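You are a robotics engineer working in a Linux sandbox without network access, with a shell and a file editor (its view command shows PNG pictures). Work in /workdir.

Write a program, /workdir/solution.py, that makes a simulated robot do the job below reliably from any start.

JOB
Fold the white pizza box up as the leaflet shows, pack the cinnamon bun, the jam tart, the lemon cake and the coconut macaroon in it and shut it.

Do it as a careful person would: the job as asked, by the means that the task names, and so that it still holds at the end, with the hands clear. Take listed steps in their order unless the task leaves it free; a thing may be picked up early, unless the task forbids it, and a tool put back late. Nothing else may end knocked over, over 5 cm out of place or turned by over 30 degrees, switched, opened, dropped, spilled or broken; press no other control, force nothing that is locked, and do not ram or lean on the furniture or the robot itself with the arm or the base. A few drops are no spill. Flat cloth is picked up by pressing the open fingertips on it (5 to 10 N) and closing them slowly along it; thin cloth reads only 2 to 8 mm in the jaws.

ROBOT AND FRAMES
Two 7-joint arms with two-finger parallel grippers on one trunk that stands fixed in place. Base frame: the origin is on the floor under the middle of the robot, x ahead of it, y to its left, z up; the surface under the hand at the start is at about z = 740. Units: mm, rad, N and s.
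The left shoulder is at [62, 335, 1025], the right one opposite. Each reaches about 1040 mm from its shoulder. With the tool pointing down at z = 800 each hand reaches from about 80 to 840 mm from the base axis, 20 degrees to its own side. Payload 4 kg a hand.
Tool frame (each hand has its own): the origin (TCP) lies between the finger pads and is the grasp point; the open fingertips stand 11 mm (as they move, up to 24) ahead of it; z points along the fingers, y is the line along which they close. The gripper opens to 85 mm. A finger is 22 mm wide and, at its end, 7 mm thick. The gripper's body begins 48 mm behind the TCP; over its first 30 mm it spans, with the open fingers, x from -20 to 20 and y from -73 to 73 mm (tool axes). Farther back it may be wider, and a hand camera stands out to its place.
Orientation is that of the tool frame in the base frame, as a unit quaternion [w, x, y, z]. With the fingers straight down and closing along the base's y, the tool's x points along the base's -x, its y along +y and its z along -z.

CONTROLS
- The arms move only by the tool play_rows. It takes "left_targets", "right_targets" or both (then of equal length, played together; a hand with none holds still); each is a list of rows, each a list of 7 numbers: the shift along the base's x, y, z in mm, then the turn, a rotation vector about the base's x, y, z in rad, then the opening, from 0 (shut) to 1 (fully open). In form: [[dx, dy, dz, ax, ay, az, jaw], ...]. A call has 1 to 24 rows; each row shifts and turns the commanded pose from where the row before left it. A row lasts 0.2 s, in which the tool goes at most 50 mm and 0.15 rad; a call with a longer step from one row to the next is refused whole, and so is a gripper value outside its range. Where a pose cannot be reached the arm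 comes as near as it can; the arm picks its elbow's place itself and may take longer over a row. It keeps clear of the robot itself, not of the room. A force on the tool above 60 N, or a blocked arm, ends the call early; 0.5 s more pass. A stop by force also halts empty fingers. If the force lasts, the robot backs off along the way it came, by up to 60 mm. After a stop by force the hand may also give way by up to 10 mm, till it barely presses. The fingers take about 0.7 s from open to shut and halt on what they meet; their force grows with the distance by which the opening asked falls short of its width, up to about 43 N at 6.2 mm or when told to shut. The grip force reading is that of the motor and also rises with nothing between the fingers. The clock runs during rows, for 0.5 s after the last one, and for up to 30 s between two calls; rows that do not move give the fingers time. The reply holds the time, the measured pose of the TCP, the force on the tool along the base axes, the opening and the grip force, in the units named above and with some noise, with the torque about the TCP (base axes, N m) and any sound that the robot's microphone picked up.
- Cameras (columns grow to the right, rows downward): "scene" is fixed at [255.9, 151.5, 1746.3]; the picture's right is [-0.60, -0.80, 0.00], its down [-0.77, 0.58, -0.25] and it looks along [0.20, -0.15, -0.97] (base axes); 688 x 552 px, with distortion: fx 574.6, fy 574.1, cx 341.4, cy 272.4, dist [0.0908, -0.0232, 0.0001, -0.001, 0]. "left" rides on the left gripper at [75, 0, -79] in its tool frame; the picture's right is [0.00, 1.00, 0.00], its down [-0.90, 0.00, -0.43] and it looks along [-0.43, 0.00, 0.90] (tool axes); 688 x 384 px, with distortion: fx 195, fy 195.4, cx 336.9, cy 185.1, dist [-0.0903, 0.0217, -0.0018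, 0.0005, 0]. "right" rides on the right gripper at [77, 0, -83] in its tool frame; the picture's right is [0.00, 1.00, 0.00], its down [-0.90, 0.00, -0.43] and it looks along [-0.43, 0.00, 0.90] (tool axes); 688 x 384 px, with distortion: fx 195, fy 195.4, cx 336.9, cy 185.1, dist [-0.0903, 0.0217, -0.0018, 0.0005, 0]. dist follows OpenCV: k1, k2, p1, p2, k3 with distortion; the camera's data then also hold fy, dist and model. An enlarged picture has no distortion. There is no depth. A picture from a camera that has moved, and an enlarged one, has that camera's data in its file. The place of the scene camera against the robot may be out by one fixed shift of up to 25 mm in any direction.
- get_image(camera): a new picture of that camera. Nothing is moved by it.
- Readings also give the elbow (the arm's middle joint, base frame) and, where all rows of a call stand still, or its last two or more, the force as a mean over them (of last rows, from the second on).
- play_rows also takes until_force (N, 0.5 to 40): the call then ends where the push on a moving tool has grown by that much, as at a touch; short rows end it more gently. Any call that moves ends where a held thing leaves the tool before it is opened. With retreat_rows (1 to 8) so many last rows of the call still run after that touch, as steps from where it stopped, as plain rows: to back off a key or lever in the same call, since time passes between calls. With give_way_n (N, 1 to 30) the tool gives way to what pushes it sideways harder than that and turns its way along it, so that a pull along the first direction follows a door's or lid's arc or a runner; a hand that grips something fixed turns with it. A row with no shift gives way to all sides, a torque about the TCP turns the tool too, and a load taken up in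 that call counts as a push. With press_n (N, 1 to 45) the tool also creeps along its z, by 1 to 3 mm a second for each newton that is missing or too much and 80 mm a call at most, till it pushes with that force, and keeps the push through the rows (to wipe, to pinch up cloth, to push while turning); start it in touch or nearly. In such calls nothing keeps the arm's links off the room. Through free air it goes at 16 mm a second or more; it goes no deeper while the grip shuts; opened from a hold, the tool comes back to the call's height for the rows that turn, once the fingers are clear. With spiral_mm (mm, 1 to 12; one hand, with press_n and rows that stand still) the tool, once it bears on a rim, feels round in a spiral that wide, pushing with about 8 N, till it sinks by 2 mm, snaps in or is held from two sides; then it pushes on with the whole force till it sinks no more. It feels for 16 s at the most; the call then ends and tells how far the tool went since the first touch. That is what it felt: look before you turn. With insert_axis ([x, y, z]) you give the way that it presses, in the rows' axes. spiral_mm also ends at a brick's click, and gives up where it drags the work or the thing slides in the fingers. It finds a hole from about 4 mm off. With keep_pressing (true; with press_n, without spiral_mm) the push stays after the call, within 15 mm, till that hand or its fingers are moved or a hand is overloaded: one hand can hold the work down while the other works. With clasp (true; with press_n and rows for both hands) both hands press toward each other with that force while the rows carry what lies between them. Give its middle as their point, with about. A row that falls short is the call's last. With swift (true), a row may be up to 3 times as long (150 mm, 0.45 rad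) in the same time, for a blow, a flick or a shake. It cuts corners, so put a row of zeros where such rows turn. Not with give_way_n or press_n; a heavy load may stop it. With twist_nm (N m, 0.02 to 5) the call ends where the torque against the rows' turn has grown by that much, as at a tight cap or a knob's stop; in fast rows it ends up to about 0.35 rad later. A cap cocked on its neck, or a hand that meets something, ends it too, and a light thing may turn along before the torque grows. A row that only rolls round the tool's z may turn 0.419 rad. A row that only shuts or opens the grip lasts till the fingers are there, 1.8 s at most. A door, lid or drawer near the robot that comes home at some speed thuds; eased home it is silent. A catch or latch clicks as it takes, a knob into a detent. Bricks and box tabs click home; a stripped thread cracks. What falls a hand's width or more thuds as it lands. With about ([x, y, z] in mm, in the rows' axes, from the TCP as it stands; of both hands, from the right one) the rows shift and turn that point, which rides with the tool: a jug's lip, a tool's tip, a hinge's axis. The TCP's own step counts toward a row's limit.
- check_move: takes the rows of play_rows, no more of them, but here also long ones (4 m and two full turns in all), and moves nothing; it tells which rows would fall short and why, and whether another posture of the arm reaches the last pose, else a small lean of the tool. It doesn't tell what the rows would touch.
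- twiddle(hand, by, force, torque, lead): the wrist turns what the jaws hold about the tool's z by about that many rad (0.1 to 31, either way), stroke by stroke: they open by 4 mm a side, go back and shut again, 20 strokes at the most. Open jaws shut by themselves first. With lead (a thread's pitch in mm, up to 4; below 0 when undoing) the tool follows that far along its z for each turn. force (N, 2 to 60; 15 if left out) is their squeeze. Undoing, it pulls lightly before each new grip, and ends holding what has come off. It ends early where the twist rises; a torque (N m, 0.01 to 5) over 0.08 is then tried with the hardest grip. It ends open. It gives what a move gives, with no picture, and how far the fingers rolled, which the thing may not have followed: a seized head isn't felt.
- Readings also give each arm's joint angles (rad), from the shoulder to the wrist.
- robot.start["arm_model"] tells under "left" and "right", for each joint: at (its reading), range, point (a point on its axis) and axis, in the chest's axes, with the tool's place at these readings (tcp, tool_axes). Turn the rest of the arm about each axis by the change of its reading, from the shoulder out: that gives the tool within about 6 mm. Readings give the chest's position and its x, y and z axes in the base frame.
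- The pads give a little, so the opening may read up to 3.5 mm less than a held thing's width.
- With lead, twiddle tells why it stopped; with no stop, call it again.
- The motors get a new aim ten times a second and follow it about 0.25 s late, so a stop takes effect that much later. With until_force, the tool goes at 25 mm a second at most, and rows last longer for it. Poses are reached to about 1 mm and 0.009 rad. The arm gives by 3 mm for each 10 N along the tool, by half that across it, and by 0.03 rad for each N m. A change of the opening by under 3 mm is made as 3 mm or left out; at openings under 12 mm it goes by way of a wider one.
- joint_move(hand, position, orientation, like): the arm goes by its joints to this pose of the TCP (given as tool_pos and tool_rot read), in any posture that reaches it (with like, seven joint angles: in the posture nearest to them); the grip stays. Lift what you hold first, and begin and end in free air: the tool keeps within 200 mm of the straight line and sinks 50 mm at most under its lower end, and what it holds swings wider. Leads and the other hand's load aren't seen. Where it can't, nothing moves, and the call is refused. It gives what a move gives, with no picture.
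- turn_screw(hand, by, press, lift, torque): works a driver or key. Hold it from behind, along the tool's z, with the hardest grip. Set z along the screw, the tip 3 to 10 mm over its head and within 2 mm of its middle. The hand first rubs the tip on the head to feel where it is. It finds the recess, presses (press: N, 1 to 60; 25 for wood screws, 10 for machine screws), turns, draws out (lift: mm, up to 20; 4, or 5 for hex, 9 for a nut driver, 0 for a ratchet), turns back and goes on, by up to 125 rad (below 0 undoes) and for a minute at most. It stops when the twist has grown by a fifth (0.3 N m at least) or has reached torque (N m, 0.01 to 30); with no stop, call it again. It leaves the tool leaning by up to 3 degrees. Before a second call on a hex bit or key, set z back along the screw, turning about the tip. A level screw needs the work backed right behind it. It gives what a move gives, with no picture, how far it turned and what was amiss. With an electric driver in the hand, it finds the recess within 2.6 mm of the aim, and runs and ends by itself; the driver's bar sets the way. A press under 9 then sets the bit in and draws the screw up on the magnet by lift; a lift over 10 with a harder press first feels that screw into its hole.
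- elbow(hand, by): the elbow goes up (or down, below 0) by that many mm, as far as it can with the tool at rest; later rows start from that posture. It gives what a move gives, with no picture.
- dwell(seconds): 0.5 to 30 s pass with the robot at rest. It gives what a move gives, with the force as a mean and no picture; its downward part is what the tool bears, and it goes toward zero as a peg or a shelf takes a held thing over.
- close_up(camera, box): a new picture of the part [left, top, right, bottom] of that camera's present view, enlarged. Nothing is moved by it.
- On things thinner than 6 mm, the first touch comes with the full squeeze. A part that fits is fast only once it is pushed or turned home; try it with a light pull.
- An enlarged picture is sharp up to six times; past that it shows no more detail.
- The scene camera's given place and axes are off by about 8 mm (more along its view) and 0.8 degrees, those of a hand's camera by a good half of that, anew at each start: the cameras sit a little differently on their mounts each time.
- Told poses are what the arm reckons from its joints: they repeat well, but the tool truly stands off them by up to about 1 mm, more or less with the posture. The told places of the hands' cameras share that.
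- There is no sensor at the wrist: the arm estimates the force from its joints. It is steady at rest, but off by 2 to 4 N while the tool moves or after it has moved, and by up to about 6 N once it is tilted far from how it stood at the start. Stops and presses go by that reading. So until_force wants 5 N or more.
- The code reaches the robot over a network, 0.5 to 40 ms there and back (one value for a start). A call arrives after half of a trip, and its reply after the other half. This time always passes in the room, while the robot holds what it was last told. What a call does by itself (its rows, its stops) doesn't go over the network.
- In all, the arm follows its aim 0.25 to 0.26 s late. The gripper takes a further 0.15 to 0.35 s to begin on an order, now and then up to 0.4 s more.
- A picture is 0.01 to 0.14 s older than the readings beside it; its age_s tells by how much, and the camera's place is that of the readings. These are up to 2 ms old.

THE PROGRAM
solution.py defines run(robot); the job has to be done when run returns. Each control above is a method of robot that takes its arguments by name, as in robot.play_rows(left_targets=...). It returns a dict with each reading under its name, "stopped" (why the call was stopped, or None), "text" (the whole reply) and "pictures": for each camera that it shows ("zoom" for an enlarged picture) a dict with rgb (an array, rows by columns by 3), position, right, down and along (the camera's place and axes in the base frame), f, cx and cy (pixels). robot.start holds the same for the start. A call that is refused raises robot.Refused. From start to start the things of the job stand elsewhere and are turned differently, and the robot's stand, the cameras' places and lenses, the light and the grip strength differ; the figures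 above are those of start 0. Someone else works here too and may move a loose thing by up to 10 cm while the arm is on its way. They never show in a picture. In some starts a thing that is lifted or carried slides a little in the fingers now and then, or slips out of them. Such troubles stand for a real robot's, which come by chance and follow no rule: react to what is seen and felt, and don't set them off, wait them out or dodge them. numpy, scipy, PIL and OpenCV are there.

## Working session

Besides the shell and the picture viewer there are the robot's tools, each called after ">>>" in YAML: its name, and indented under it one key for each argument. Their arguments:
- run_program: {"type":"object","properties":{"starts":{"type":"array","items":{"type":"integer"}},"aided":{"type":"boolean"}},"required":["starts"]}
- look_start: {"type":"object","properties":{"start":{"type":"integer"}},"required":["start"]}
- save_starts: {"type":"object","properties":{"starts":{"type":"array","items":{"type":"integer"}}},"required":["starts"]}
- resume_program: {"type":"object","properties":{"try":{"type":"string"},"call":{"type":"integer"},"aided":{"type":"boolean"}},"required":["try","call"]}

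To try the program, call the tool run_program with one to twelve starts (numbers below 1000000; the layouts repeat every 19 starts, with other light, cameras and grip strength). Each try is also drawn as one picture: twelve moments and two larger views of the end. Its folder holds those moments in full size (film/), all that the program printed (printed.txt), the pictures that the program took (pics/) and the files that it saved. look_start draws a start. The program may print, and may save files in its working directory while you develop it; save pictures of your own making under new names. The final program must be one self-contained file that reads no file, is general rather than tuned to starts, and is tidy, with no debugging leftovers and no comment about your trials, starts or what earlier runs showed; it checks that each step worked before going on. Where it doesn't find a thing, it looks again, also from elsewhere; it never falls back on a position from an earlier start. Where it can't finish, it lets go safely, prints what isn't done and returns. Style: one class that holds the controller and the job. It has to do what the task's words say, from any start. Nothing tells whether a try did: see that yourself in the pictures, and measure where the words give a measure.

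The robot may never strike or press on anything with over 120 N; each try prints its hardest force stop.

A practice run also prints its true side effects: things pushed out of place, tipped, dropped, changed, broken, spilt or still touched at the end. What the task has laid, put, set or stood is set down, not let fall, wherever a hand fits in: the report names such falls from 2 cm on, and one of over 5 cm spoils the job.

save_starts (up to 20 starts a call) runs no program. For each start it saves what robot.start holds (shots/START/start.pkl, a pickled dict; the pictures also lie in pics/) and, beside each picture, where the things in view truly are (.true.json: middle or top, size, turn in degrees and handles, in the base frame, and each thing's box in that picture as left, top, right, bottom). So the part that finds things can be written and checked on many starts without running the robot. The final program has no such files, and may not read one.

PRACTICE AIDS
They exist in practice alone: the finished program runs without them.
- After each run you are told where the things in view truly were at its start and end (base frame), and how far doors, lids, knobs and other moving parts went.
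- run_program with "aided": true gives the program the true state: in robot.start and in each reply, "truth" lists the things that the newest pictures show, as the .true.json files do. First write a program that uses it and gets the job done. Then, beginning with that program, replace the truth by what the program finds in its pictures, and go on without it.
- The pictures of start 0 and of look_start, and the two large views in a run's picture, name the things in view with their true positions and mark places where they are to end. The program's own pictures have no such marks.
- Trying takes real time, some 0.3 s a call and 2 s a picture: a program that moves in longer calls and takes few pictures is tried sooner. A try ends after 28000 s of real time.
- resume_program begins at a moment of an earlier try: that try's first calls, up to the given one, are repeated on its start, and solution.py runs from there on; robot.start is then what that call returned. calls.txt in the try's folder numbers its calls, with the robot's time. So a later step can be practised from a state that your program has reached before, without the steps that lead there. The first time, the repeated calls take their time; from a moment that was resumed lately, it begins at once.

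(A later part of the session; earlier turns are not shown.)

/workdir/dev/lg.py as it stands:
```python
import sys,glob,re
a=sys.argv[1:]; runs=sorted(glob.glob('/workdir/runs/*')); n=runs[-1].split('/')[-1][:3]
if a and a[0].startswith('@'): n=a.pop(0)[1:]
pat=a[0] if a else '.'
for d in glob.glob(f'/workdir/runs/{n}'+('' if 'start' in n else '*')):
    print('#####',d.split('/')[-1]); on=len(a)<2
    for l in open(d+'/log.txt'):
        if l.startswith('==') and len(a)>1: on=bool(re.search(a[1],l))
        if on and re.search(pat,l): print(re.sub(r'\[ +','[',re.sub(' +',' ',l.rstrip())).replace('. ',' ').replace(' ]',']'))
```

```bash
cd /workdir; python3 dev/lg.py @040_start12
```

```text
##### 040_start12
== survey call 0 t 0.0
30 survey [99, 100, 98, 99, 99, 99, 99, 99, 98, 100] box(0.4,-0.9,0.1)
== fold_sides call 30 t 58.0
32 see hold 0.98 mv2 err(-1.5,2.0,-0.2)
35 hold l[0.7 -28.3 6.6] P[1 0 -27] box(1.5,-2.0,0.2)
38 see stand_up 0.94 mv1 err(-0.5,1.9,-0.1)
42 push l[-0.8 -28.4 6.7] P[6 1 -32] r[135.9 6.7 0.1] P[-12 1 -2] box(-0.0,-1.9,0.2)
 |0 r48 N12 T-2 |2 r48 N13 T1 |7 r48 N13 T3 |12 r48 N12 T4 |21 r48 N15 T5 |31 r49 N12 T6 |41 r49 N13 T6 |51 r49 N14 T6 |63 r49 N11 T6
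53 see lift_edge 0.86 mv1 err(-0.5,2.2,0.1)
56 bent r[53 5.9 25.6] P[-17 -3 -15] box(-0.4,-2.2,0.4) nS144 nFE-17 nBE-17
62 see stand_up 0.90 mv2 nS=86 nFE=1 nBE=-22 err(-0.9,1.6,-0.2) nFE+22 BAD
67 slid [520 -2 195.1] [490 -112 180.] r[135.4 99.5 21.5] P[3 2 1] w3.2/19.6 box(56.0,97.8,-14.7) nS90 nFE-21 nBE-21
70 see slide_box 0.97 mv1 err(-1.0,1.8,-0.2)
73 see hold 0.94 mv1 err(-1.4,1.3,-0.3)
76 hold l[-0.4 -30.6 6.9] P[2 -2 -26] box(1.4,-1.3,0.3) nS87
79 see stand_up 0.94 mv0 err(-1.0,1.2,-0.2)
83 push l[-0.8 -30.5 6.9] P[-7 1 -32] r[-135.6 6.7 0.4] P[14 0 -2] box(1.4,-1.2,0.2)
 |0 r48 N14 T-2 |3 r48 N13 T1 |7 r48 N13 T2 |11 r48 N14 T5 |16 r48 N14 T5 |25 r48 N12 T6 |35 r49 N11 T6 |44 r49 N12 T5 |54 r49 N11 T6 |63 r49 N13 T8
95 see lift_edge 0.82 mv2 err(-0.6,2.8,-0.3)
98 bent r[-53.4 7.7 27.8] P[13 -2 -12] box(0.6,-2.8,0.3) fS141 fFE-12 fBE-12
104 see stand_up 0.89 mv1 fS=84 fFE=-9 fBE=-10 err(-1.3,1.7,-0.1)
107 bent r[-48.6 7.1 26.4] P[7 -2 -20] box(1.2,-1.4,0.1) fS146 fFE-25 fBE-25
113 see stand_up 0.88 mv0 fS=93 fFE=-1 fBE=-38 err(-1.3,1.5,-0.2) fFE+36 BAD
== fold_ears call 113 t 199.7
116 see fold_ears 0.87 mv2 nBE=-22 nS=86 err(-1.5,1.1,-0.2)
118 ear r[45.2 43.8 8.8] P[0 -2 -3] box(1.3,-1.1,0.3) nS89 nBE156 fS93 fFE-37 fBE-37
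123 see fold_ears 0.83 mv0 nBE=91 nS=84 err(-1.5,1.1,-0.3)
126 see fold_ears 0.83 mv0 fBE=-38 fS=93 err(-1.6,1.2,-0.3)
128 ear r[-47.6 42.8 9.2] P[-2 -2 -1] box(1.6,-1.2,0.3) nS85 nBE91 fS90 fBE162
133 see fold_ears 0.86 mv0 fBE=96 fS=85 err(-1.7,1.3,-0.4)
137 see hold 0.87 mv1 err(-0.9,0.9,-0.2)
140 hold r[-0.6 32.1 6.6] P[0 -2 -26] box(0.9,-0.9,0.2) fS85 fBE95
143 see fold_ears 0.85 mv1 nFE=-20 nS=86 err(-0.7,0.0,-0.4)
145 ear l[36.4 -50.1 8.6] P[2 2 -3] box(0.4,-0.0,0.4) nS92 nFE147
150 see fold_ears 0.86 mv0 nFE=85 nS=87 err(-0.7,0.6,-0.4)
153 see fold_ears 0.86 mv0 fFE=-36 fS=85 err(-0.7,0.6,-0.5)
155 ear l[-40.7 -51.5 9] P[0 4 -4] box(0.7,-0.3,0.4) nS87 nFE86 fS92 fFE152
160 see fold_ears 0.84 mv0 fFE=89 fS=90 err(-0.5,0.3,-0.4)
== fold_front call 160 t 297.6
163 see take_end 0.76 mv0 err(-0.4,-0.0,-0.3)
167 push l[-3.1 -195.5 0.1] P[0 13 -3] r[-1.2 33 6.4] P[0 -7 -33] box(0.4,0.0,0.3) fS90 fFE89
 |0 r47 N13 T-3 |1 r47 N12 T2 |6 r47 N13 T3 |11 r47 N11 T3 |16 r48 N12 T4 |26 r48 N12 T4 |35 r48 N14 T6 |46 r49 N14 T7 |57 r49 N12 T7
178 see lift_edge 0.79 mv1 err(-0.2,0.3,-0.3)
180 scoop l[-2.4 -139.7 13] P[2 -6 3] w3.2/20.2 box(0.1,-0.3,0.2) FW7 WT12 IW40
181 hoist l[-2.6 -78.6 68.8] P[-1 12 7] w2.8/20.2 box(0.1,0.9,0.2 tilt2) FW91 WT0 IW-1 BW2 nFE93 fFE92
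186 see raise_front 0.72 mv2 FW=49 IW=15 err(-0.6,0.5,-0.3) IW+4
188 over l[-2.9 -40.9 55.1] P[-1 3 -2] box(0.7,-0.5,0.3) WT16 IW79 BW0 nFE91 fFE90
189 down l[-1.4 -44.9 32.6] P[-1 0 -3] box(0.7,-0.4,0.3) IW115
194 see crease_inner 0.77 mv0 FW=46 IW=28 err(-0.7,0.1,-0.3) FW-5 WT+43 IW-39 BAD
197 hook l[-2.3 -68.7 60.3] P[0 2 2] w46.5/0.3 box(0.0,0.0,-0.0) WT4 IW68 nS85
198 roll l[-2 -62.6 44.5] P[-1 2 -2] w43.9/1.8 box(0.0,-0.0,-0.0) WT7 IW87
199 roll l[-2.5 -67.5 30] P[0 5 -5] w30.8/2.0 box(0.0,-0.1,-0.0) WT10 IW124
200 roll l[-2.7 -70.9 27.8] P[-2 4 -10] w24.4/12.5 box(0.0,-0.0,-0.0) WT18 IW128
201 deep l[-3.7 -72.2 17.8] P[0 3 -11] w21.6/7.1 box(0.0,0.0,-0.0) WT32 IW126 nS87
204 squeezed l[-3.9 -77.8 11.4] P[0 3 -4] w10.8/7.9 box(0.0,0.0,-0.0) WT56 IW122
207 cage l[-46.2 -78.5 8.9] P[-3 1 1] w9.2/11.0 box(0.0,-0.0,-0.0) WT58 nS88
210 press l[-47.4 -78.7 9.1] P[0 2 1] w9.2/10.6 r[44.2 -81.3 57.8] P[1 -1 -24] box(-1.0,-0.0,-0.0 tilt1) WT61 IW119
211 press l[-47.4 -78.6 9.1] P[0 3 1] w9.2/11.0 r[44.1 -79.1 55.2] P[2 -2 -33] box(-1.0,-0.1,-0.0 tilt1) WT72 IW108
 ! 212 play_rows ['stages', 'fold_front', 'press_tabs'] ['heard: click, click']
212 press l[-47.4 -78.7 9.1] P[1 3 1] w9.2/11.0 r[44 -77.9 53.6] P[2 -3 -38] box(-1.0,-0.0,-0.0) WT81 IW100
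213 press l[-47.4 -78.6 9.1] P[1 3 1] w9.2/10.8 r[44.2 -77.1 52.4] P[4 -4 -44] box(-1.0,-0.1,-0.0) WT87 IW94
219 see fold_front 0.85 mv2 FW=90 err(-0.9,-0.1,-0.3)
223 slid [492 -113.3 179.6] [512 -43.3 180] l[-21.2 -148.2 17.5] P[1 0 2] w9.7/15.7 box(-18.9,-69.3,0.6) WT93 IW88 nS90
226 see slide_box 0.84 mv0 err(-1.0,-0.2,-0.2)
== fold_back call 226 t 423.3
228 see hold 0.90 mv2 err(-2.2,1.1,-0.2)
231 hold l[-0.8 168.1 6.9] P[0 0 -26] box(2.2,-1.1,0.2)
234 see take_end 0.85 mv1 err(-1.0,0.4,-0.1)
238 push l[-1.6 168.8 6.9] P[0 4 -30] r[-2.1 335.6 0.2] P[1 -13 -3] box(1.0,-0.4,0.1)
 |0 r41 N13 T-3 |4 r41 N12 T0 |8 r41 N12 T2 |15 r41 N12 T3 |26 r42 N13 T4 |37 r42 N12 T3 |49 r42 N12 T2 |62 r42 N14 T2
248 see lift_edge 0.78 mv1 err(-1.7,0.4,-0.3)
250 scoop r[-1.2 292.1 14.8] P[1 1 -4] w2.8/19.8 box(1.7,-0.4,0.3) FL59
253 see hold 0.87 mv1 err(-2.0,0.7,-0.3)
256 hold l[-1.1 -20.7 6.8] P[-1 0 -29] box(2.0,-0.1,0.3) WT92
257 hoist l[-1.1 -20.7 6.8] P[-1 0 -29] r[-0.6 83.3 219.7] P[-4 -1 -4] w2.8/19.8 box(2.1,0.0,0.2) BW82 FL-1
260 flap l[-1.3 -20.6 6.8] P[-1 -1 -28] r[-2.5 278.7 17.7] P[0 2 -9] w2.8/20.2 box(1.6,24.5,0.4) FL109
265 see hold 0.88 mv2 err(-2.3,1.2,-0.2)
268 hold l[-1.3 167.5 6.9] P[2 0 -25] box(2.6,-0.7,0.3 tilt1) BW1 FL69
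273 see fold_back 0.83 mv2 FL=62 err(-0.5,0.6,0.2)
== fold_lid call 273 t 503.8
276 see stand_up 0.84 mv0 err(-0.9,0.6,0.1)
280 push l[-2.1 167.6 6.9] P[5 0 -31] r[124.6 204.5 -0] P[-14 1 -2] box(0.9,-0.6,-0.1 tilt1) FL62
 |-0 r42 N14 T-2 |3 r41 N12 T1 |9 r41 N12 T3 |13 r41 N12 T6 |24 r42 N10 T6 |37 r42 N15 T7 |49 r42 N14 T6 |63 r42 N10 T5
290 see lift_edge 0.83 mv1 err(-0.0,0.7,0.3)
293 bent r[46.7 204.9 14.6] P[-2 0 -5] box(-0.2,-0.5,-0.1 tilt1) nW166
299 see stand_up 0.80 mv2 nW=97 err(-1.6,0.3,-0.1)
302 see stand_up 0.83 mv0 err(-1.4,0.3,-0.1)
306 push l[-2.1 167.9 7] P[-6 0 -30] r[-123.6 205.4 0.4] P[13 -1 -3] box(1.4,-0.3,0.1 tilt1) nW97
 |1 r41 N13 T-3 |2 r40 N14 T2 |7 r40 N12 T4 |12 r40 N13 T6 |18 r40 N14 T7 |30 r41 N10 T7 |42 r41 N10 T7 |54 r41 N11 T6 |68 r34 N6 T4
317 see lift_edge 0.67 mv2 err(1.0,0.9,0.7)
320 bent r[-48.2 205.8 17.2] P[6 0 -3] box(-1.0,-0.9,-0.7 tilt1) fW160
326 see stand_up 0.72 mv2 fW=94 err(-0.9,0.6,-0.0)
329 see take_end 0.83 mv1 FL=61 err(-1.4,0.0,-0.1)
331 pinch r[-1.7 288.5 13.6] P[0 1 -4] w3.2/20.4 box(1.1,-0.0,0.1 tilt1) FL70 fW94
334 see hold 0.70 mv3 err(-2.2,1.0,-0.4) FL-9
337 hold l[-1.9 -19.9 6.7] P[0 0 -28] box(2.7,-1.3,0.5) LID-2
338 hoist l[-1.8 -19.7 6.7] P[0 -1 -28] r[-0.4 176.3 188.6] P[-4 3 6] w2.8/20.0 box(3.1,-15.5,0.4) LID5 FL56
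344 see fold_lid 0.80 mv2 BW=10 err(-1.3,0.4,-0.2)
346 creased r[-0.8 33 176.5] P[1 -3 -1] box(1.4,-34.3,0.4) LID22 FL62
351 see fold_lid 0.76 mv0 BW=41 LID=11 err(-0.8,0.3,-0.3)
== pack_all call 353 t 648.2
356 wide cinnamon bun 0.91 [-95.2 -380.2] err[-2 2.]
359 close cinnamon bun 0.97 [-93.2 -382.2] err[0 0.]
361 hover cinnamon bun 0.92 [-94.2 -380.2] err[-1 2.]
 ! 362 play_rows ['pack_all', 'pack', 'pick'] ["stopped in row 15 (left hand): the force on the tool changed by as much as was asked; the commanded pose now lies on the row's line, as far along as the tool got"]
362 touch l[-95.2 -381.6 8.9] P[1 1 0] w63.2/0.1 box(0.5,-0.4,0.2) LID8
363 grip cinnamon bun l[-93.1 -382 11.1] P[1 1 0] w45.5/2.4 box(0.5,-0.4,0.2)
366 see set_down 0.74 mv1 err(-0.7,-0.4,-0.0)
368 placed l[-28.9 28 4.9] P[1 2 -2] w45.5/1.8 box(0.7,0.4,0.0) BW42
373 close cinnamon bun 0.79 [-28 28.] err[-0.6 0.5]
375 wide jam tart 0.64 [-62.4 -303] err[0 1.]
378 close jam tart 0.82 [-60.4 -302] err[2 2.]
380 hover jam tart 0.98 [-61.4 -305] err[1 -1.]
 ! 381 play_rows ['pack_all', 'pack', 'pick'] ["stopped in row 14 (left hand): the force on the tool changed by as much as was asked; the commanded pose now lies on the row's line, as far along as the tool got"]
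381 touch l[-60.7 -303.4 9] P[0 2 -1] w62.1/0.6 box(0.7,0.4,-0.0)
382 grip jam tart l[-61.3 -301.4 11.4] P[0 1 0] w44.9/1.7 box(0.7,0.4,-0.0)
385 see set_down 0.70 mv1 err(-0.6,0.3,-0.1)
 ! 387 play_rows ['pack', 'set_down', 'haul'] ['stopped in row 8 (left hand): the held thing left the tool; the commanded pose is now the measured one']
389 placed l[28.7 -27.5 4.4] P[1 1 0] w44.9/1.2 box(0.6,-0.3,0.1)
394 close jam tart 0.95 [28 -25.] err[-0.5 1.2]
396 wide lemon cake 0.92 [-168.8 -351] err[2 -0.]
399 close lemon cake 0.86 [-173.8 -349.9] err[-3 1.]
401 hover lemon cake 0.94 [-171.8 -350.9] err[-1 0.]
 ! 402 play_rows ['pack_all', 'pack', 'pick'] ["stopped in row 15 (left hand): the force on the tool changed by as much as was asked; the commanded pose now lies on the row's line, as far along as the tool got"]
402 touch l[-173.3 -349.7 9] P[1 1 1] w60.5/0.0 box(0.8,-0.4,0.3)
403 grip lemon cake l[-174.4 -350.6 11.6] P[0 0 -1] w42.8/2.9 box(0.8,-0.4,0.3)
 ! 404 play_rows ['pack', 'pick', 'haul'] ['stopped in row 3 (left hand): the held thing left the tool; the commanded pose is now the measured one']
 ! 406 play_rows ['pick', 'haul'] ['stopped in row 1 (left hand): the held thing left the tool; the commanded pose is now the measured one']
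410 see set_down 0.78 mv1 err(-1.5,0.2,-0.2)
 ! 412 play_rows ['pack', 'set_down', 'haul'] ["stopped in row 5 (left hand): the force on the tool changed by as much as was asked; the commanded pose now lies on the row's line, as far along as the tool got"]
412 placed l[28.7 28.6 19.1] P[0 0 1] w42.8/3.2 box(1.5,-0.2,0.2)
417 close lemon cake 0.85 [29 31.] err[-0.2 1.2]
419 wide coconut macaroon 0.63 [-141.3 -272.1] err[-2 1.]
422 close coconut macaroon 1.00 [-142.3 -271] err[-3 2.1]
424 hover coconut macaroon 0.54 [-143.4 -273] err[-4 0.1]
 ! 425 play_rows ['pack_all', 'pack', 'pick'] ["stopped in row 15 (left hand): the force on the tool changed by as much as was asked; the commanded pose now lies on the row's line, as far along as the tool got"]
425 touch l[-142.5 -270.9 9] P[-1 2 -2] w59.1/0.1 box(1.5,-0.3,0.2)
 ! 426 play_rows ['pack_all', 'pack', 'pick'] ['stopped in row 5 (left hand): the held thing left the tool; the commanded pose is now the measured one']
428 grip coconut macaroon l[-142.2 -271 12] P[1 0 -2] w42.8/2.9 box(1.5,-0.3,0.2)
 ! 429 play_rows ['pack', 'pick', 'haul'] ['stopped in row 3 (left hand): the held thing left the tool; the commanded pose is now the measured one']
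432 wide coconut macaroon 0.73 [-143.1 -269] err[-1.8 1]
435 close coconut macaroon 0.97 [-144.1 -269] err[-2.8 1.1]
437 hover coconut macaroon 0.57 [-145.1 -269] err[-3.8 1.1]
 ! 438 play_rows ['pack_all', 'pack', 'pick'] ["stopped in row 15 (left hand): the force on the tool changed by as much as was asked; the commanded pose now lies on the row's line, as far along as the tool got"]
438 touch l[-144.3 -269 9] P[-1 1 0] w58.9/0.0 box(1.5,-0.2,0.2)
439 grip coconut macaroon l[-143.9 -269 11.2] P[-1 0 1] w42.3/3.2 box(1.5,-0.2,0.2)
442 see set_down 0.77 mv0 err(-1.4,0.1,-0.1)
444 placed l[-29 -27.1 4.7] P[-1 1 -2] w42.3/3.0 box(1.4,-0.1,0.1)
449 close coconut macaroon 0.96 [-29 -27.] err[-0 -0.]
== shut call 449 t 802.9
452 see shut 0.75 mv0 BW=41 err(-1.3,0.2,-0.1)
456 push l[-1.1 -92.2 30.5] P[2 1 1] r[-1.2 21 80.1] P[2 0 -2] box(1.3,0.7,0.1) BW90 LID65
459 tuck l[-1.5 -78.1 53.8] P[0 4 0] r[-1.7 53.6 53.6] P[-1 -2 -6] w85.1/1.2 box(1.3,-0.5,0.1) LID63 FL98
460 in l[-1.5 -79.2 54] P[-1 3 0] r[-2.2 50.7 45.7] P[0 -3 -5] w81.2/1.9 box(1.2,-1.0,0.1) LID77 FL107
462 down r[-1.9 49.5 37.4] P[1 0 0] w76.8/0.0 box(1.3,-1.3,0.1) BW88 LID94 fBE91
468 see shut 0.89 mv1 LID=92 BW=89 err(-1.7,1.0,-0.2) LID-2
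469 end box(1.3,-1.4,0.1)
real 1203 sim 875.5
```

```bash
cd /workdir && python3 dev/lg.py @040_start3 | head -24; python3 dev/lg.py @040_start8 | head -16; python3 dev/lg.py @040_start18 | head -50
```

```text
##### 040_start3
== survey call 0 t 0.0
30 survey [99, 94, 90, 87, 95, 99, 95, 99, 98, 95] box(0.0,-0.6,-0.1)
== fold_sides call 30 t 57.6
32 see hold 0.98 mv0 err(0.1,0.7,0.0)
35 hold l[0.4 -31 6.5] P[0 1 -24] box(-0.1,-0.7,-0.0)
38 see stand_up 0.92 mv0 err(-0.2,1.1,0.1)
42 push l[0.5 -31.4 6.5] P[6 -1 -28] r[135.7 5.5 -0.3] P[-13 0 -3] box(-0.3,-1.1,0.1)
 |-0 r48 N13 T-3 |2 r48 N12 T1 |7 r48 N12 T3 |12 r48 N13 T4 |24 r39 N-0 T1
49 see lift_edge 0.96 mv2 err(-0.8,-0.1,0.2)
52 see stand_up 0.92 mv1 err(-0.3,1.0,0.0)
56 push l[0.6 -31.8 6.7] P[6 0 -28] r[135 5.4 -0.2] P[-13 0 -5] box(-0.9,-1.2,0.4)
 |-0 r47 N13 T-5 |3 r47 N13 T2 |6 r47 N11 T4 |12 r47 N13 T5 |30 r38 N-1 T-1
63 see lift_edge 0.88 mv3 err(-0.9,0.1,0.2)
66 see stand_up 0.84 mv1 err(-0.2,0.9,0.1)
70 push l[0.5 -32 6.5] P[5 0 -28] r[134.9 5.9 -0.1] P[-13 1 -3] box(-1.2,-1.1,0.3)
 |-0 r47 N13 T-3 |2 r47 N12 T1 |7 r47 N12 T3 |12 r47 N13 T5 |25 r39 N-1 T0
77 see lift_edge 0.88 mv2 err(-0.5,-0.0,0.2)
80 see stand_up 0.79 mv1 err(-0.0,0.8,0.1)
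84 push l[0.6 -32 6.7] P[4 2 -28] r[134.5 6.1 -0] P[-12 1 -3] box(-1.2,-1.1,0.2)
 |-0 r47 N12 T-3 |4 r47 N12 T1 |8 r47 N13 T3 |13 r47 N12 T5 |31 r39 N-2 T-0
91 see lift_edge 0.85 mv2 err(-0.7,0.2,0.3)
94 see stand_up 0.80 mv1 err(0.1,0.9,0.1)
98 push l[1.3 -31.7 6.7] P[4 0 -27] r[135.1 5.8 -0.1] P[-14 -1 -3] box(-0.6,-0.9,0.2)
##### 040_start8
== survey call 0 t 0.0
30 survey [99, 99, 98, 100, 99, 99, 99, 100, 99, 99] box(0.4,-0.4,-0.1)
== fold_sides call 30 t 56.5
32 see hold 0.96 mv1 err(0.0,1.3,0.1)
35 hold l[1.6 -31.6 7.8] P[0 -1 -22] box(-0.0,-1.3,-0.1)
38 see stand_up 0.95 mv1 err(-0.5,1.3,0.2)
42 push l[1.5 -32.2 7.6] P[4 0 -26] r[135.1 8 -0.2] P[-12 -1 -2] box(-0.8,-1.7,0.7)
 |-0 r48 N12 T-2 |3 r47 N11 T0 |15 r39 N1 T-2
47 see lift_edge 0.90 mv2 err(0.0,1.7,0.3)
50 see stand_up 0.91 mv1 err(-0.6,1.2,0.1)
54 push l[2.4 -32.9 7.6] P[6 -2 -25] r[134.5 7.3 -0.5] P[-13 0 -3] box(-1.5,-2.3,0.9)
 |-1 r47 N13 T-4 |3 r47 N11 T-2 |7 r45 N12 T1 |21 r37 N3 T-1
60 see lift_edge 0.90 mv3 err(-0.4,1.3,0.1)
63 see stand_up 0.96 mv0 err(-0.6,1.0,0.1)
67 push l[3.5 -34.1 8] P[6 -1 -24] r[133.2 8.9 -0.4] P[-11 0 -1] box(-2.6,-3.1,1.6)
##### 040_start18
== survey call 0 t 0.0
30 survey [92, 97, 92, 97, 97, 99, 99, 92, 98, 97] box(-0.2,0.5,0.0)
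== fold_sides call 30 t 58.4
32 see hold 0.94 mv1 err(0.4,-0.1,-0.1)
35 hold r[0.6 -30.1 6.3] P[-3 3 -20] box(-0.4,0.1,0.1)
38 see stand_up 0.95 mv0 err(0.2,-0.3,-0.1)
42 push l[-133.8 9.7 -0] P[11 -1 -2] r[1.5 -30 6.2] P[-8 1 -29] box(2.2,0.2,1.2)
 |-0 r46 N11 T-2 |1 r44 N11 T0 |6 r43 N11 T2 |11 r43 N12 T4 |15 r43 N12 T5 |34 r30 N1 T-0
50 see lift_edge 0.74 mv7 err(0.9,0.7,0.1)
53 see stand_up 0.83 mv1 err(0.0,0.0,0.1)
57 push l[-136.1 7.5 0.2] P[13 0 -4] r[-2.3 -30.6 6.3] P[-4 -1 -34] box(-0.0,-0.0,-0.1) fS2
 |0 r49 N13 T-4 |4 r48 N12 T-0 |9 r47 N12 T1 |12 r47 N12 T2 |21 r47 N12 T4 |32 r47 N13 T4 |42 r47 N11 T4 |58 r39 N5 T2
67 see lift_edge 0.90 mv2 err(0.7,0.5,0.1)
70 bent l[-54.7 6.4 27.5] P[9 -3 -11] box(-0.4,-0.5,-0.1) fS141 fFE-11 fBE-11
76 see stand_up 0.87 mv1 fS=83 fFE=-9 fBE=-9 err(0.3,-0.1,-0.1)
79 bent l[-49.2 6.1 25.6] P[5 -7 -21] box(-0.2,-0.2,0.1) fS148 fFE-30 fBE-30
85 see stand_up 0.81 mv1 fS=93 fFE=-40 fBE=-40 err(0.8,0.3,0.1)
90 slid [373.2 -204.3 14.9] [413.2 -214.3 0] l[-113.9 -19.4 20] P[-3 -2 0] w2.7/36.0 box(-34.4,-19.8,-15.2) fS90 fFE-39 fBE-39
93 see slide_box 0.96 mv2 err(0.4,0.4,-0.1)
96 see hold 0.93 mv0 err(0.6,0.4,-0.0)
99 hold r[-0.2 -30.6 6.3] P[-4 5 -20] box(-0.6,-0.4,0.0)
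102 see stand_up 0.90 mv1 err(0.2,-0.0,0.0)
106 push l[135.4 5.7 -0.1] P[-13 1 -3] r[-0.2 -29.7 6.5] P[6 1 -27] box(-1.0,0.2,-0.0)
 |-0 r48 N13 T-3 |1 r48 N12 T2 |5 r48 N11 T3 |14 r40 N2 T1
112 see lift_edge 0.87 mv1 err(0.4,0.1,-0.0)
115 see stand_up 0.84 mv0 err(0.6,0.5,0.0)
119 push l[135.6 5.3 -0] P[-13 0 -3] r[0.2 -30.7 6.5] P[7 -1 -32] box(-0.8,-0.5,-0.2)
 |-0 r48 N13 T-3 |1 r48 N12 T2 |5 r48 N13 T4 |9 r48 N12 T5 |13 r48 N12 T6 |31 r40 N3 T2
127 see lift_edge 0.94 mv1 err(0.2,-0.3,-0.0)
130 see stand_up 0.91 mv0 err(0.5,-0.0,0.1)
134 push l[135.8 5.2 -0] P[-12 0 -4] r[0.4 -30.2 6.5] P[8 -1 -31] box(-0.5,0.0,-0.1)
 |-0 r48 N12 T-4 |3 r48 N12 T1 |6 r48 N11 T3 |11 r48 N11 T4 |27 r38 N1 T1
141 see lift_edge 0.92 mv0 err(0.3,-0.3,-0.1)
144 see stand_up 0.91 mv0 err(0.5,-0.0,0.0)
148 push l[135.8 5.9 -0.2] P[-14 -1 -4] r[0.3 -30.2 6.5] P[7 0 -32] box(-0.5,0.0,-0.0)
 |-0 r48 N14 T-4 |0 r48 N13 T1 |5 r48 N11 T3 |10 r48 N11 T5 |14 r48 N12 T7 |32 r39 N1 T2
156 see lift_edge 0.90 mv0 err(0.1,0.2,-0.2)
159 see stand_up 0.90 mv0 err(0.4,-0.0,-0.1)
163 push l[135.8 5.6 -0] P[-13 1 -2] r[0.4 -30.2 6.5] P[7 0 -33] box(-0.4,0.0,0.1)
 |-0 r48 N13 T-3 |2 r48 N11 T2 |7 r48 N11 T4 |11 r48 N13 T5 |27 r34 N-1 T-0
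170 see lift_edge 0.91 mv1 err(0.0,-0.5,-0.2)
173 see stand_up 0.86 mv1 err(0.4,0.3,-0.1)
177 push l[135.7 5.7 -0] P[-12 0 -2] r[0.6 -30.4 6.4] P[7 1 -32] box(-0.4,-0.3,0.1)
 |-0 r48 N12 T-3 |2 r48 N13 T1 |6 r48 N11 T4 |11 r48 N11 T5 |25 r39 N1 T3
184 see lift_edge 0.91 mv1 err(0.1,-0.4,-0.1)
FAILED JobFailed('a side does not stay up')
real 417 sim 272.4
```

```bash
cd /workdir && for r in 036 037 038 039; do python3 dev/lg.py @$r | cut -c1-330 | head -24; done; ls runs/039_start18; sed -n '/^class Truth/,$p' runs/039_start18/solution.py 2>/dev/null | tail -50
```

```text
##### 036_start18
-- 16 0 0 2 [0 0 -57.]
86 push l[131.5 1.6 -0.2] P[-15 0 -4] r[2 -30.9 6.1] P[9 -4 -38] box(0.0,0.0,0.0) fS90 fFE-25 fBE-25
 |-0.2/-0.0 r49.5 N15 T-4 |-0.1/0.0 r49.3 N16 T-1 |1.2/1.4 r49.1 N16 T2 |3.3/3.5 r48.9 N16 T3 |5.7/6.2 r48.8 N15 T4 |8.1/8.4 r48.8 N15 T4 |9.8/10.2 r48.8 N16 T5 |12.3/12.3 r48.6 N16 T6
94 rel box(-0.4,-0.2,-0.2)
-- 21 0 0 2 [0 0 -57.]
98 push l[131 1.4 -0.1] P[-20 0 -2] r[2.2 -30.8 6.1] P[13 -2 -34] box(-0.0,-0.0,-0.1)
 |-0.1/0.0 r49.0 N20 T-2 |-0.1/0.0 r48.9 N21 T-1 |1.0/1.2 r48.8 N21 T1 |3.6/3.8 r48.9 N19 T3 |6.6/6.7 r48.8 N19 T4 |8.4/8.4 r48.4 N20 T5 |10.7/10.6 r48.0 N20 T6 |12.8/12.8 r48.0 N20 T6
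106 rel box(-0.6,0.1,-0.5)
-- 16 0 -8 2 [7.9 -0 -56.4]
110 push l[131.3 1.5 0.6] P[-16 0 -3] r[2.4 -31.1 6.1] P[9 -2 -33] box(0.2,0.1,-0.1)
 |-0.2/-0.0 r49.4 N16 T-3 |-0.2/0.0 r49.4 N16 T-1 |1.4/1.6 r49.6 N15 T2 |3.6/3.8 r49.3 N16 T3 |5.9/6.2 r49.2 N16 T3 |8.4/8.6 r49.0 N15 T4 |10.4/10.7 r49.0 N15 T5 |13.1/13.4 r48.8 N16 T6
118 rel box(-0.3,-0.2,-0.3)
-- 16 0 5 2 [-5 -0 -56.8]
122 push l[107.1 1.9 3] P[-5 -2 -5] r[2.5 -30.9 6.1] P[8 0 -34] box(0.2,0.0,0.0)
 |7.8/-0.0 r25.3 N5 T-4 |11.5/-0.0 r18.8 N3 T0
124 rel box(0.2,0.0,0.0)
##### 037_start18
-- 16 0 0 3.5 [0 0 -57.]
86 push l[131.2 0.9 -0.1] P[-15 2 -1] r[2.1 -30.9 6.1] P[10 -4 -38] box(-0.0,0.0,-0.0) fS90 fFE-25 fBE-25
 |-0.1/-0.0 r49.2 N15 T-1 |0.6/0.8 r49.0 N16 T2 |4.4/4.9 r49.0 N15 T4 |8.0/8.0 r48.9 N15 T5 |19.7/-0.0 r36.5 N1 T2
91 rel box(-0.4,-0.1,-0.2)
-- 20 0 0 3.5 [0 0 -57.]
95 push l[131.4 1.4 -0.1] P[-20 1 -2] r[2.5 -30.8 6.1] P[10 -1 -35] box(0.2,-0.1,0.0)
 |-0.1/0.0 r49.4 N20 T-2 |1.9/2.4 r49.0 N20 T1 |5.8/6.2 r49.3 N19 T2 |10.1/10.6 r49.2 N18 T3 |13.6/14.3 r48.9 N17 T5
100 rel box(-0.0,-0.0,-0.0)
-- 16 0 -10 3.5 [9.9 -0 -56.1]
104 push l[131.8 2.3 1] P[-15 1 -3] r[2.5 -30.8 6.1] P[8 0 -33] box(0.0,0.0,0.0)
 |0.1/-0.0 r49.9 N15 T-3 |0.8/0.8 r49.7 N16 T1 |5.3/5.6 r49.8 N16 T2 |9.2/9.3 r49.5 N15 T4 |22.7/0.0 r32.7 N2 T1
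109 rel box(0.1,0.1,-0.1)
-- 13 0 -10 3.5 [9.9 -0 -56.1]
113 push l[132.2 2.3 1] P[-13 1 -2] r[2.5 -31.1 6.1] P[7 -1 -36] box(0.0,0.0,0.0)
 |0.1/0.0 r50.3 N13 T-2 |1.6/1.8 r49.9 N12 T1 |5.9/5.9 r49.9 N12 T3 |9.9/9.7 r49.5 N14 T4 |18.7/-0.0 r39.1 N2 T-1
118 rel box(-0.1,-0.0,-0.3)
-- 13 0 -5 3.5 [5 -0 -56.8]
122 push l[131.9 2 0.2] P[-12 0 -3] r[2.3 -30.9 6.1] P[6 1 -31] box(0.0,0.0,0.0)
 |-0.3/-0.0 r49.9 N12 T-3 |1.2/1.4 r49.2 N13 T1 |4.8/5.4 r49.1 N12 T3 |8.6/9.1 r49.1 N11 T4 |12.8/13.1 r48.8 N12 T6
127 rel box(-0.5,0.2,-0.3)
-- 13 0 -15 3.5 [14.8 -0 -55.1]
131 push l[131.9 1.9 1.3] P[-12 1 -4] r[2.5 -30.9 6.1] P[7 -1 -33] box(0.0,0.0,0.0)
 |-0.1/-0.0 r50.1 N12 T-4 |2.6/2.7 r49.7 N12 T1 |7.0/7.2 r49.3 N11 T1 |10.7/10.5 r49.2 N12 T2 |20.7/0.0 r37.1 N-0 T0
##### 038_start18
-- 16 0 0 1.5 [0 0 -57.]
86 push l[131.1 1.6 -0.2] P[-16 1 -3] r[2.1 -30.9 6.1] P[10 -3 -38] box(-0.0,0.0,-0.0) fS90 fFE-25 fBE-25
 |-0.2/-0.0 r49.1 N16 T-3 |-0.2/-0.0 r49.1 N16 T-2 |0.3/0.5 r49.0 N16 T1 |2.2/2.3 r48.9 N15 T3 |3.7/4.1 r48.9 N15 T3 |5.4/5.5 r49.0 N16 T4 |6.9/7.1 r48.8 N15 T4 |8.3/8.6 r49.0 N16 T5 |9.6/10.1 r48.9 N16 T5 |12.0/12.1 r48.6 N16 T6 |12.6/12.4 r48.4 N16 T6 |22.1/0.0 r37.8 N1 T2
98 rel box(-0.4,-0.1,-0.2)
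-- 11 0 -10 2 [9.9 -0 -56.1]
102 push l[132.9 1.5 0.8] P[-11 0 -3] r[2.4 -30.9 6.2] P[7 -3 -36] box(0.0,-0.1,0.0)
 |-0.2/0.0 r51.0 N11 T-3 |0.2/0.3 r50.9 N11 T-1 |3.2/3.7 r51.0 N10 T1 |5.2/5.4 r50.7 N11 T2 |7.1/7.4 r50.7 N10 T3 |9.4/10.0 r50.5 N10 T3 |11.7/11.9 r50.4 N10 T4 |13.3/13.3 r50.4 N10 T5 |14.9/14.8 r50.0 N10 T6 |18.1/18.3 r50.0 N11 T6 |20.5/20.4 r50.1 N10 T6 |23.2/23.1 r49.8 N11 T6 |26.3/26.2 r49.6 N11 T7 |28.5/28.6 r49.6 N11 T7 |
121 rel box(-0.1,0.1,-0.3) nS16
##### 039_start18
-- 16 90 0 2 [0 0 -57.]
86 push l[131.2 1.6 -0.1] P[-16 0 -3] r[2.1 -30.9 6.1] P[10 -4 -38] box(-0.0,0.0,-0.0) fS90 fFE-25 fBE-25
 |-0.1/-0.0 r49.2 N16 T-3 w0.0/33 |-0.0/0.0 r49.2 N16 T1 w0.0/33 |0.9/1.2 r49.3 N15 T2 w0.0/33 |3.4/3.4 r49.0 N15 T3 w0.0/32 |5.1/5.4 r48.9 N16 T4 w0.0/33 |7.4/7.7 r48.9 N16 T4 w0.0/33 |9.3/9.6 r48.8 N16 T5 w0.0/33 |12.0/11.6 r48.9 N15 T5 w0.0/33 |21.6/0.0 r38.1 N3 T0 w0.0/33
95 rel box(-0.4,-0.3,-0.2)
-- 11 90 0 2.5 [0 0 -57.]
99 push l[132.6 1.9 0.1] P[-11 -1 -3] r[2.5 -30.7 6.2] P[7 -3 -36] box(0.1,0.0,0.0)
 |0.1/-0.0 r50.6 N11 T-3 w0.0/33 |0.1/0.0 r50.4 N11 T0 w0.0/33 |1.7/1.9 r50.3 N10 T2 w0.0/33 |4.9/5.3 r50.0 N10 T4 w0.0/33 |7.5/7.8 r50.0 N10 T5 w0.0/33 |9.6/10.2 r49.8 N10 T6 w0.0/32 |12.4/12.7 r49.6 N10 T7 w0.0/33 |15.2/15.3 r49.7 N11 T7 w0.0/33
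107 rel box(-0.0,0.1,-0.1)
-- 16 100 0 2.5 [0 0 -57.]
111 push l[131.6 1.6 -0.1] P[-16 2 -2] r[2.6 -30.9 6.1] P[8 0 -33] box(0.0,-0.1,0.0)
 |-0.1/-0.0 r49.7 N16 T-2 w0.0/33 |0.4/0.8 r49.3 N16 T0 w0.0/33 |3.6/3.6 r49.3 N16 T2 w0.0/33 |6.0/6.3 r49.3 N15 T3 w0.0/33 |9.0/8.9 r49.0 N15 T6 w0.0/33 |10.9/11.0 r48.9 N15 T5 w0.0/33 |19.6/0.2 r36.9 N3 T1 w0.0/33
118 rel box(-0.1,0.1,-0.4)
-- 20 180 0 2.5 [0 0 -57.]
122 push l[136.2 0.8 0.2] P[-20 -2 -5] r[2.4 -30.9 6.1] P[10 1 -35] box(0.1,0.0,-0.0)
 |0.2/0.0 r48.7 N20 T-5 w0.0/31 |0.3/0.1 r48.7 N19 T0 w0.0/30 |2.8/2.8 r48.5 N19 T2 w0.0/31 |4.8/4.8 r48.4 N19 T3 w0.0/31 |8.4/8.4 r48.5 N19 T4 w0.0/31 |11.8/11.7 r48.5 N20 T4 w0.0/31 |14.3/14.0 r48.3 N20 T6 w0.0/31 |17.3/17.1 r48.0 N19 T7 w0.0/31
130 rel box(-0.6,0.2,-0.3) nS2
-- 16 180 0 2.5 [0 0 -57.]
134 push l[136.4 1 -0.1] P[-16 0 -2] r[2.7 -30.9 6.1] P[10 -1 -35] box(0.2,0.0,-0.0)
 |-0.1/1.8 r48.9 N16 T-2 w0.0/31 |0.6/2.5 r48.9 N15 T1 w0.0/31 |3.2/5.1 r48.8 N15 T2 w0.0/31 |6.1/8.1 r48.8 N14 T3 w0.0/31 |9.0/10.8 r48.8 N16 T3 w0.0/30 |11.8/13.7 r48.7 N15 T4 w0.0/31 |14.9/16.8 r48.7 N16 T5 w0.0/31
141 rel box(-0.0,-0.0,-0.2)
-- 11 180 0 2.5 [0 0 -57.]
145 push l[136.5 1.6 -0.3] P[-11 0 -3] r[2.7 -31 6.1] P[6 -1 -36] box(0.0,0.0,0.0)
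 |-0.4/2.2 r49.0 N10 T-3 w0.0/31 |0.6/3.1 r49.0 N11 T1 w0.0/31 |2.8/5.0 r48.9 N11 T2 w0.0/31 |5.4/7.9 r48.8 N10 T4 w0.0/31 |8.2/10.2 r48.9 N10 T5 w0.0/31 |10.2/12.5 r48.9 N10 T6 w0.0/30 |12.9/15.2 r48.8 N10 T6 w0.0/31 |15.9/17.9 r48.7 N11 T7 w0.0/31
calls.txt
film
film.png
log.txt
pics
printed.txt
solution.py
    def look(s,hand,*creases):
        s.record(hand,'look/'+'/'.join(f.name for f in traceback.extract_stack()[-3:-1])); s.log('look',[])
        s.box=s.box+(s.tbox()-s.box)*[1,1,0]+[0,0,wrapped(s.tbox()[2]-s.box[2])]; s.angles.update(s.tang(True))
    def find_pastry(s,hand,name,axes):
        s.retire(hand); s.record(hand,'board')
        p=s.axes.T@(s.T[name]['centre']-s.origin); s.move(hand,s.pose(hand,(*(p-60*axes[:,0])[:2],70),axes,PASTRIES[name]+14)); s.record(hand,'pastry')
        return s.axes.T@(s.T[name]['centre']-s.origin)
ALL=['survey','fold_sides','fold_ears','fold_front','fold_back','fold_lid','pack_all','shut']
class Ex(Truth):
    def lift(self, hand, name, y, top, force, roll, lean0, st):
        panel = PANELS[name]
        out = unit(panel.way)
        sideways = panel.way in (NEAR, FAR)
        hinge = np.array([panel.hinge[0], y if sideways else panel.hinge[1], 0])
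        axes = down(roll, lean0, panel.way)
        pad = np.array([0, -5.5 * np.sign(axes[:, 1] @ out), 0])
        if roll==180: pad=np.array([-11*np.sign(axes[:,0]@out),0,0])
        def at(radius, height, push=(0, 0, 0)):
            return self.pose(hand, hinge + radius * out + height * UP, axes, pad=pad, push=push)
        self.say('--',force,roll,lean0,st, self.axes.T@at(50,0).axes[:,2]*57)
        self.move(hand, self.risen(hand, 60), at(panel.length + 7, 60), at(panel.length + 7, 8))
        self.move(hand, at(panel.length + 7, 0, -4 * UP), at(panel.length, 0, -4 * UP),
                  at(panel.length, 0, -4 * UP - 0.6 * force * out), step=4)
        for _ in range(2):
            self.trim({hand: -force * out - 3 * UP, self.holder: force / 2 * out - 33 * UP})
        self.log('push')
        reached, trace = 0.0, ''; last=0
        for _ in range(30):
            contact = self.tip(hand) + axes @ pad - hinge
            angle = azimuth_of((contact @ out, contact[2]))
            along, under = slope(panel.way, angle)
            pressure = -self.push(hand) @ along
            trace += f' |{angle:.1f}/{self.tang()[name]:.1f} r{contact @ along:.1f} N{pressure:.0f} T{-self.push(hand) @ under:.0f} w{self.state[hand+"_opening"]}/{self.state[hand+"_finger_force"]:.0f}'
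            if pressure < 0.3 * force: break
            reached = angle
            if angle > top: break
            step = self.give(hand, self.aim[hand].place, 0.7 * (pressure - force) * along)
            step -= self.axes @ under * st
            self.move(hand, self.aim[hand]._replace(place=self.aim[hand].place + step), step=3.1)
        self.say(trace)
        self.play({hand: [at(contact @ out, contact[2]), at(panel.length + 14, contact[2])]}, step=15)
        self.log('rel',[])
        self.box=self.tbox()
def run(robot):
    s=Ex(robot); s.restore('035_start18',82); s.holder='right'; a=s.aim['right']; s.aim['right']=a._replace(place=a.place+s.give('right',a.place,-28*UP))
    n=('side',1)
    try:
        for N,c,l,st in((16,90,0,2),(11,90,0,2.5),(16,100,0,2.5),(20,180,0,2.5),(16,180,0,2.5),(11,180,0,2.5),(7,180,0,2.5),(16,90,0,2)):
            s.lift('left',n,0,14.5,N,c,l,st)
    except Exception: s.say(traceback.format_exc())
```

```bash
cd /workdir && python3 dev/lg.py @040_start8 '\||push'; python3 dev/lg.py @040_start16 '\||push|BAD|!'; python3 dev/lg.py @040_start15 '\||push|BAD|!|==|slid'
```

```text
##### 040_start8
42 push l[1.5 -32.2 7.6] P[4 0 -26] r[135.1 8 -0.2] P[-12 -1 -2] box(-0.8,-1.7,0.7)
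 |-0 r48 N12 T-2 |3 r47 N11 T0 |15 r39 N1 T-2
54 push l[2.4 -32.9 7.6] P[6 -2 -25] r[134.5 7.3 -0.5] P[-13 0 -3] box(-1.5,-2.3,0.9)
 |-1 r47 N13 T-4 |3 r47 N11 T-2 |7 r45 N12 T1 |21 r37 N3 T-1
67 push l[3.5 -34.1 8] P[6 -1 -24] r[133.2 8.9 -0.4] P[-11 0 -1] box(-2.6,-3.1,1.6)
 |-1 r46 N11 T-1 |4 r45 N13 T1 |9 r45 N13 T2 |13 r45 N11 T3 |34 r38 N2 T-1
81 push l[4.1 -34.5 7.8] P[5 1 -26] r[132.2 8.6 -0.5] P[-13 0 -3] box(-3.6,-3.2,1.8)
 |-1 r45 N13 T-3 |3 r44 N13 T1 |9 r44 N13 T2 |13 r44 N13 T3 |33 r38 N0 T-2
95 push l[5.4 -36.1 7.7] P[6 0 -26] r[130.1 10.4 -0] P[-12 -1 -2] box(-5.2,-4.6,2.9)
 |-0 r43 N12 T-2 |5 r43 N13 T0 |10 r42 N12 T2 |26 r35 N1 T-1
115 push l[1.3 -31.5 7.5] P[5 0 -25] r[136 8.5 -0.5] P[-13 0 -3] box(-0.2,-1.1,0.1)
 |-1 r48 N13 T-3 |3 r48 N13 T1 |7 r48 N12 T1 |12 r48 N13 T2 |30 r42 N-1 T-3
##### 040_start16
42 push l[0.5 -33.1 6.3] P[-7 0 -32] r[-135.3 5.8 -0] P[14 0 -3] box(0.4,-0.2,-0.4)
 |-0 r48 N14 T-3 |2 r48 N13 T0 |7 r48 N14 T2 |11 r48 N13 T3 |16 r48 N13 T5 |27 r38 N-1 T-1
57 push l[-0.6 -33.2 6.2] P[-6 0 -31] r[-136.2 5.2 0.1] P[12 1 -3] box(-0.5,-0.0,-0.1)
 |1 r49 N12 T-3 |3 r49 N15 T1 |7 r49 N13 T1 |12 r49 N13 T4 |17 r49 N13 T6 |25 r49 N12 T5 |35 r49 N12 T5 |44 r49 N12 T4 |53 r49 N14 T3 |62 r49 N14 T3
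99 push l[-0.8 -31.6 6.2] P[6 1 -32] r[134.8 5.9 -0.2] P[-13 0 -1] box(-1.9,-0.4,0.6)
 |-0 r47 N13 T-2 |3 r48 N13 T1 |8 r47 N13 T2 |13 r47 N12 T5 |28 r41 N1 T0
113 push l[-0.8 -32 6.6] P[6 0 -30] r[135 5.3 -0.1] P[-13 2 -3] box(-1.6,-0.5,0.3)
 |-0 r48 N13 T-3 |3 r47 N11 T2 |7 r47 N13 T3 |11 r47 N12 T4 |23 r40 N1 T-0
127 push l[-0.9 -32.2 6.4] P[6 0 -31] r[134.7 6.3 -0.3] P[-14 1 -5] box(-1.8,-0.9,0.3)
 |-0 r47 N14 T-5 |2 r47 N13 T1 |8 r47 N12 T3 |12 r47 N12 T5 |23 r40 N1 T1
141 push l[0.2 -31.9 6.4] P[7 -1 -30] r[136 5.4 -0.1] P[-14 0 -2] box(-1.0,-0.4,0.0)
 |-0 r48 N14 T-2 |2 r48 N11 T1 |8 r48 N13 T3 |12 r48 N12 T6 |28 r41 N0 T0
155 push l[-0.2 -32.1 6.4] P[6 0 -32] r[134.9 6.1 -0.3] P[-14 -1 -3] box(-1.6,-0.7,0.4)
 |-0 r47 N14 T-3 |3 r47 N14 T1 |7 r47 N12 T3 |11 r47 N13 T4 |22 r41 N0 T1
169 push l[0.2 -32.2 6.5] P[5 0 -30] r[135.3 6.5 -0.1] P[-15 2 -3] box(-1.4,-0.6,0.2)
 |-0 r48 N15 T-3 |3 r48 N12 T1 |8 r48 N11 T3 |13 r48 N13 T5 |28 r42 N0 T0
##### 040_start15
== survey call 0 t 0.0
== fold_sides call 30 t 58.8
43 push l[-0.5 -30.9 7.8] P[5 0 -24] r[134.1 6.3 -0] P[-12 -2 -4] box(-2.0,-2.5,0.9)
 |-0 r47 N12 T-4 |3 r47 N13 T-0 |8 r46 N10 T1 |23 r36 N0 T1
56 push l[0.3 -31.4 7.6] P[5 1 -24] r[133.2 6.2 0.3] P[-14 -1 -3] box(-3.0,-2.5,1.0)
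 |0 r46 N14 T-3 |3 r46 N12 T0 |9 r45 N13 T4 |13 r45 N11 T5 |33 r37 N-1 T-1
70 push l[1.8 -31.2 7.6] P[5 1 -24] r[134.1 6.2 -0.1] P[-14 0 -4] box(-2.2,-2.0,0.7)
 |-0 r47 N14 T-4 |3 r46 N14 T1 |7 r46 N12 T3 |12 r47 N12 T4 |20 r42 N-4 T1
84 push l[1.9 -31.8 7.5] P[6 0 -25] r[133.3 6.9 -0] P[-12 -1 -2] box(-3.0,-2.3,1.1)
 |-0 r46 N12 T-2 |4 r46 N13 T1 |9 r44 N13 T3 |14 r44 N15 T5 |23 r45 N11 T7 |34 r45 N12 T7 |46 r46 N14 T6 |60 r44 N6 T5
108 slid [633.6 -284.6 205.3] [483.6 -274.6 186] r[210.2 -78.6 22.8] P[0 -1 -1] w2.8/35.7 box(129.9,-75.9,-19.1) nS90 nFE-13 nBE-13
111 see slide_box 0.99 mv2 err(0.3,1.2,-0.1)
124 push l[-1.2 -32.1 7.5] P[-7 1 -31] r[-135.4 6.2 -0.1] P[14 0 -2] box(1.0,-1.8,-0.1)
 |-0 r48 N14 T-2 |3 r48 N15 T3 |7 r48 N13 T4 |12 r48 N13 T5 |22 r39 N0 T-1
138 push l[-0.9 -32.6 7.6] P[-8 0 -30] r[-134.6 6.8 -0.1] P[14 -1 -2] box(1.5,-2.6,-0.3)
 |-0 r47 N14 T-2 |3 r47 N14 T0 |7 r47 N13 T2 |12 r47 N13 T3 |17 r47 N12 T3 |28 r47 N13 T5 |38 r48 N13 T5 |46 r48 N12 T5 |57 r48 N12 T5
149 see lift_edge 0.78 mv2 err(-0.5,4.0,-0.2) BAD
== fold_ears call 158 t 240.3
== fold_front call 205 t 340.9
212 push l[-4.1 -195.4 0.4] P[1 12 -3] r[3.7 31.7 6.2] P[-1 -7 -30] box(0.2,-1.4,0.3) fS84 fFE87
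 |0 r47 N12 T-2 |3 r47 N11 T-0 |7 r47 N14 T1 |12 r47 N14 T2 |17 r48 N14 T2 |27 r48 N14 T4 |37 r49 N13 T4 |49 r49 N12 T6 |61 r45 N4 T4
226 see take_end 0.83 mv1 IW=24 err(-0.0,0.9,-0.3) WT-6 IW+7 BAD
230 push l[-4.2 -190.9 0.7] P[0 13 -4] r[3.9 32.5 6.5] P[-1 -6 -30] box(0.2,0.1,-0.2) WT6 IW18
 |19 r41 N13 T1 |28 r38 N12 T2 |40 r33 N7 T2 |52 r28 N5 T3 |64 r25 N4 T3
253 see crease_inner 0.81 mv1 FW=52 IW=19 err(0.1,0.4,-0.3) WT+25 IW-28 BAD
 ! 272 play_rows ['stages', 'fold_front', 'press_tabs'] ['heard: click, click']
278 see fold_front 0.85 mv2 FW=81 err(-1.5,1.9,-0.1) FW-9 WT+10 IW-10 BAD
282 slid [481.1 -272.3 184.5] [471.1 -192.3 186] l[3.1 -158.6 18.2] P[0 1 -1] w9.6/27.3 box(3.8,-80.8,1.5) WT83 IW98
285 see slide_box 0.89 mv1 err(-0.9,1.0,-0.2) WT+12 IW-12
== fold_back call 285 t 483.3
298 push l[-2.1 167.9 7.7] P[-1 7 -30] r[2.7 334.1 0.1] P[0 -13 -3] box(0.4,-1.6,0.1)
 |0 r40 N13 T-3 |2 r40 N13 T-0 |8 r40 N13 T1 |13 r40 N13 T4 |25 r40 N12 T3 |38 r40 N12 T5 |49 r41 N14 T4 |62 r41 N10 T4
== fold_lid call 333 t 562.1
340 push l[-2.6 166.7 7.7] P[5 -1 -25] r[123.9 204.5 -0] P[-12 1 -3] box(0.6,-1.8,0.3 tilt1) FL62
 |-0 r41 N12 T-3 |1 r41 N13 T2 |7 r40 N11 T4 |13 r40 N11 T6 |37 r31 N1 T-2
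354 push l[-3.1 166.2 7.9] P[4 1 -26] r[122.7 204.8 -0.1] P[-14 1 -4] box(0.0,-2.0,0.3 tilt1)
 |-0 r40 N14 T-4 |2 r39 N12 T1 |7 r40 N11 T4 |13 r39 N12 T6 |37 r32 N0 T0
368 push l[-4.1 165.4 7.9] P[5 2 -25] r[121 204.8 0.1] P[-13 -1 -3] box(1.4,-2.6,1.2 tilt1)
 |0 r38 N13 T-3 |5 r38 N14 T2 |10 r38 N13 T4 |29 r29 N2 T2
381 push l[-3.9 165.4 7.7] P[5 1 -25] r[121.1 204.9 0.3] P[-11 1 -2] box(0.6,-2.6,1.0 tilt2)
 |0 r38 N11 T-2 |5 r37 N11 T2 |11 r37 N14 T4 |33 r27 N-0 T-1
394 push l[-2.3 166.1 7.8] P[5 1 -26] r[122.5 204.2 -0] P[-12 -1 -1] box(0.2,-2.1,0.5 tilt2)
 |-0 r39 N12 T-1 |3 r39 N12 T3 |9 r39 N11 T4 |15 r39 N11 T6 |40 r31 N0 T-0
408 push l[-1.8 166.1 7.8] P[4 1 -26] r[123.3 203.6 -0.1] P[-13 1 -4] box(0.0,-2.1,0.2 tilt2)
 |0 r40 N13 T-4 |3 r40 N11 T-1 |9 r40 N14 T2 |21 r33 N-3 T-3
```

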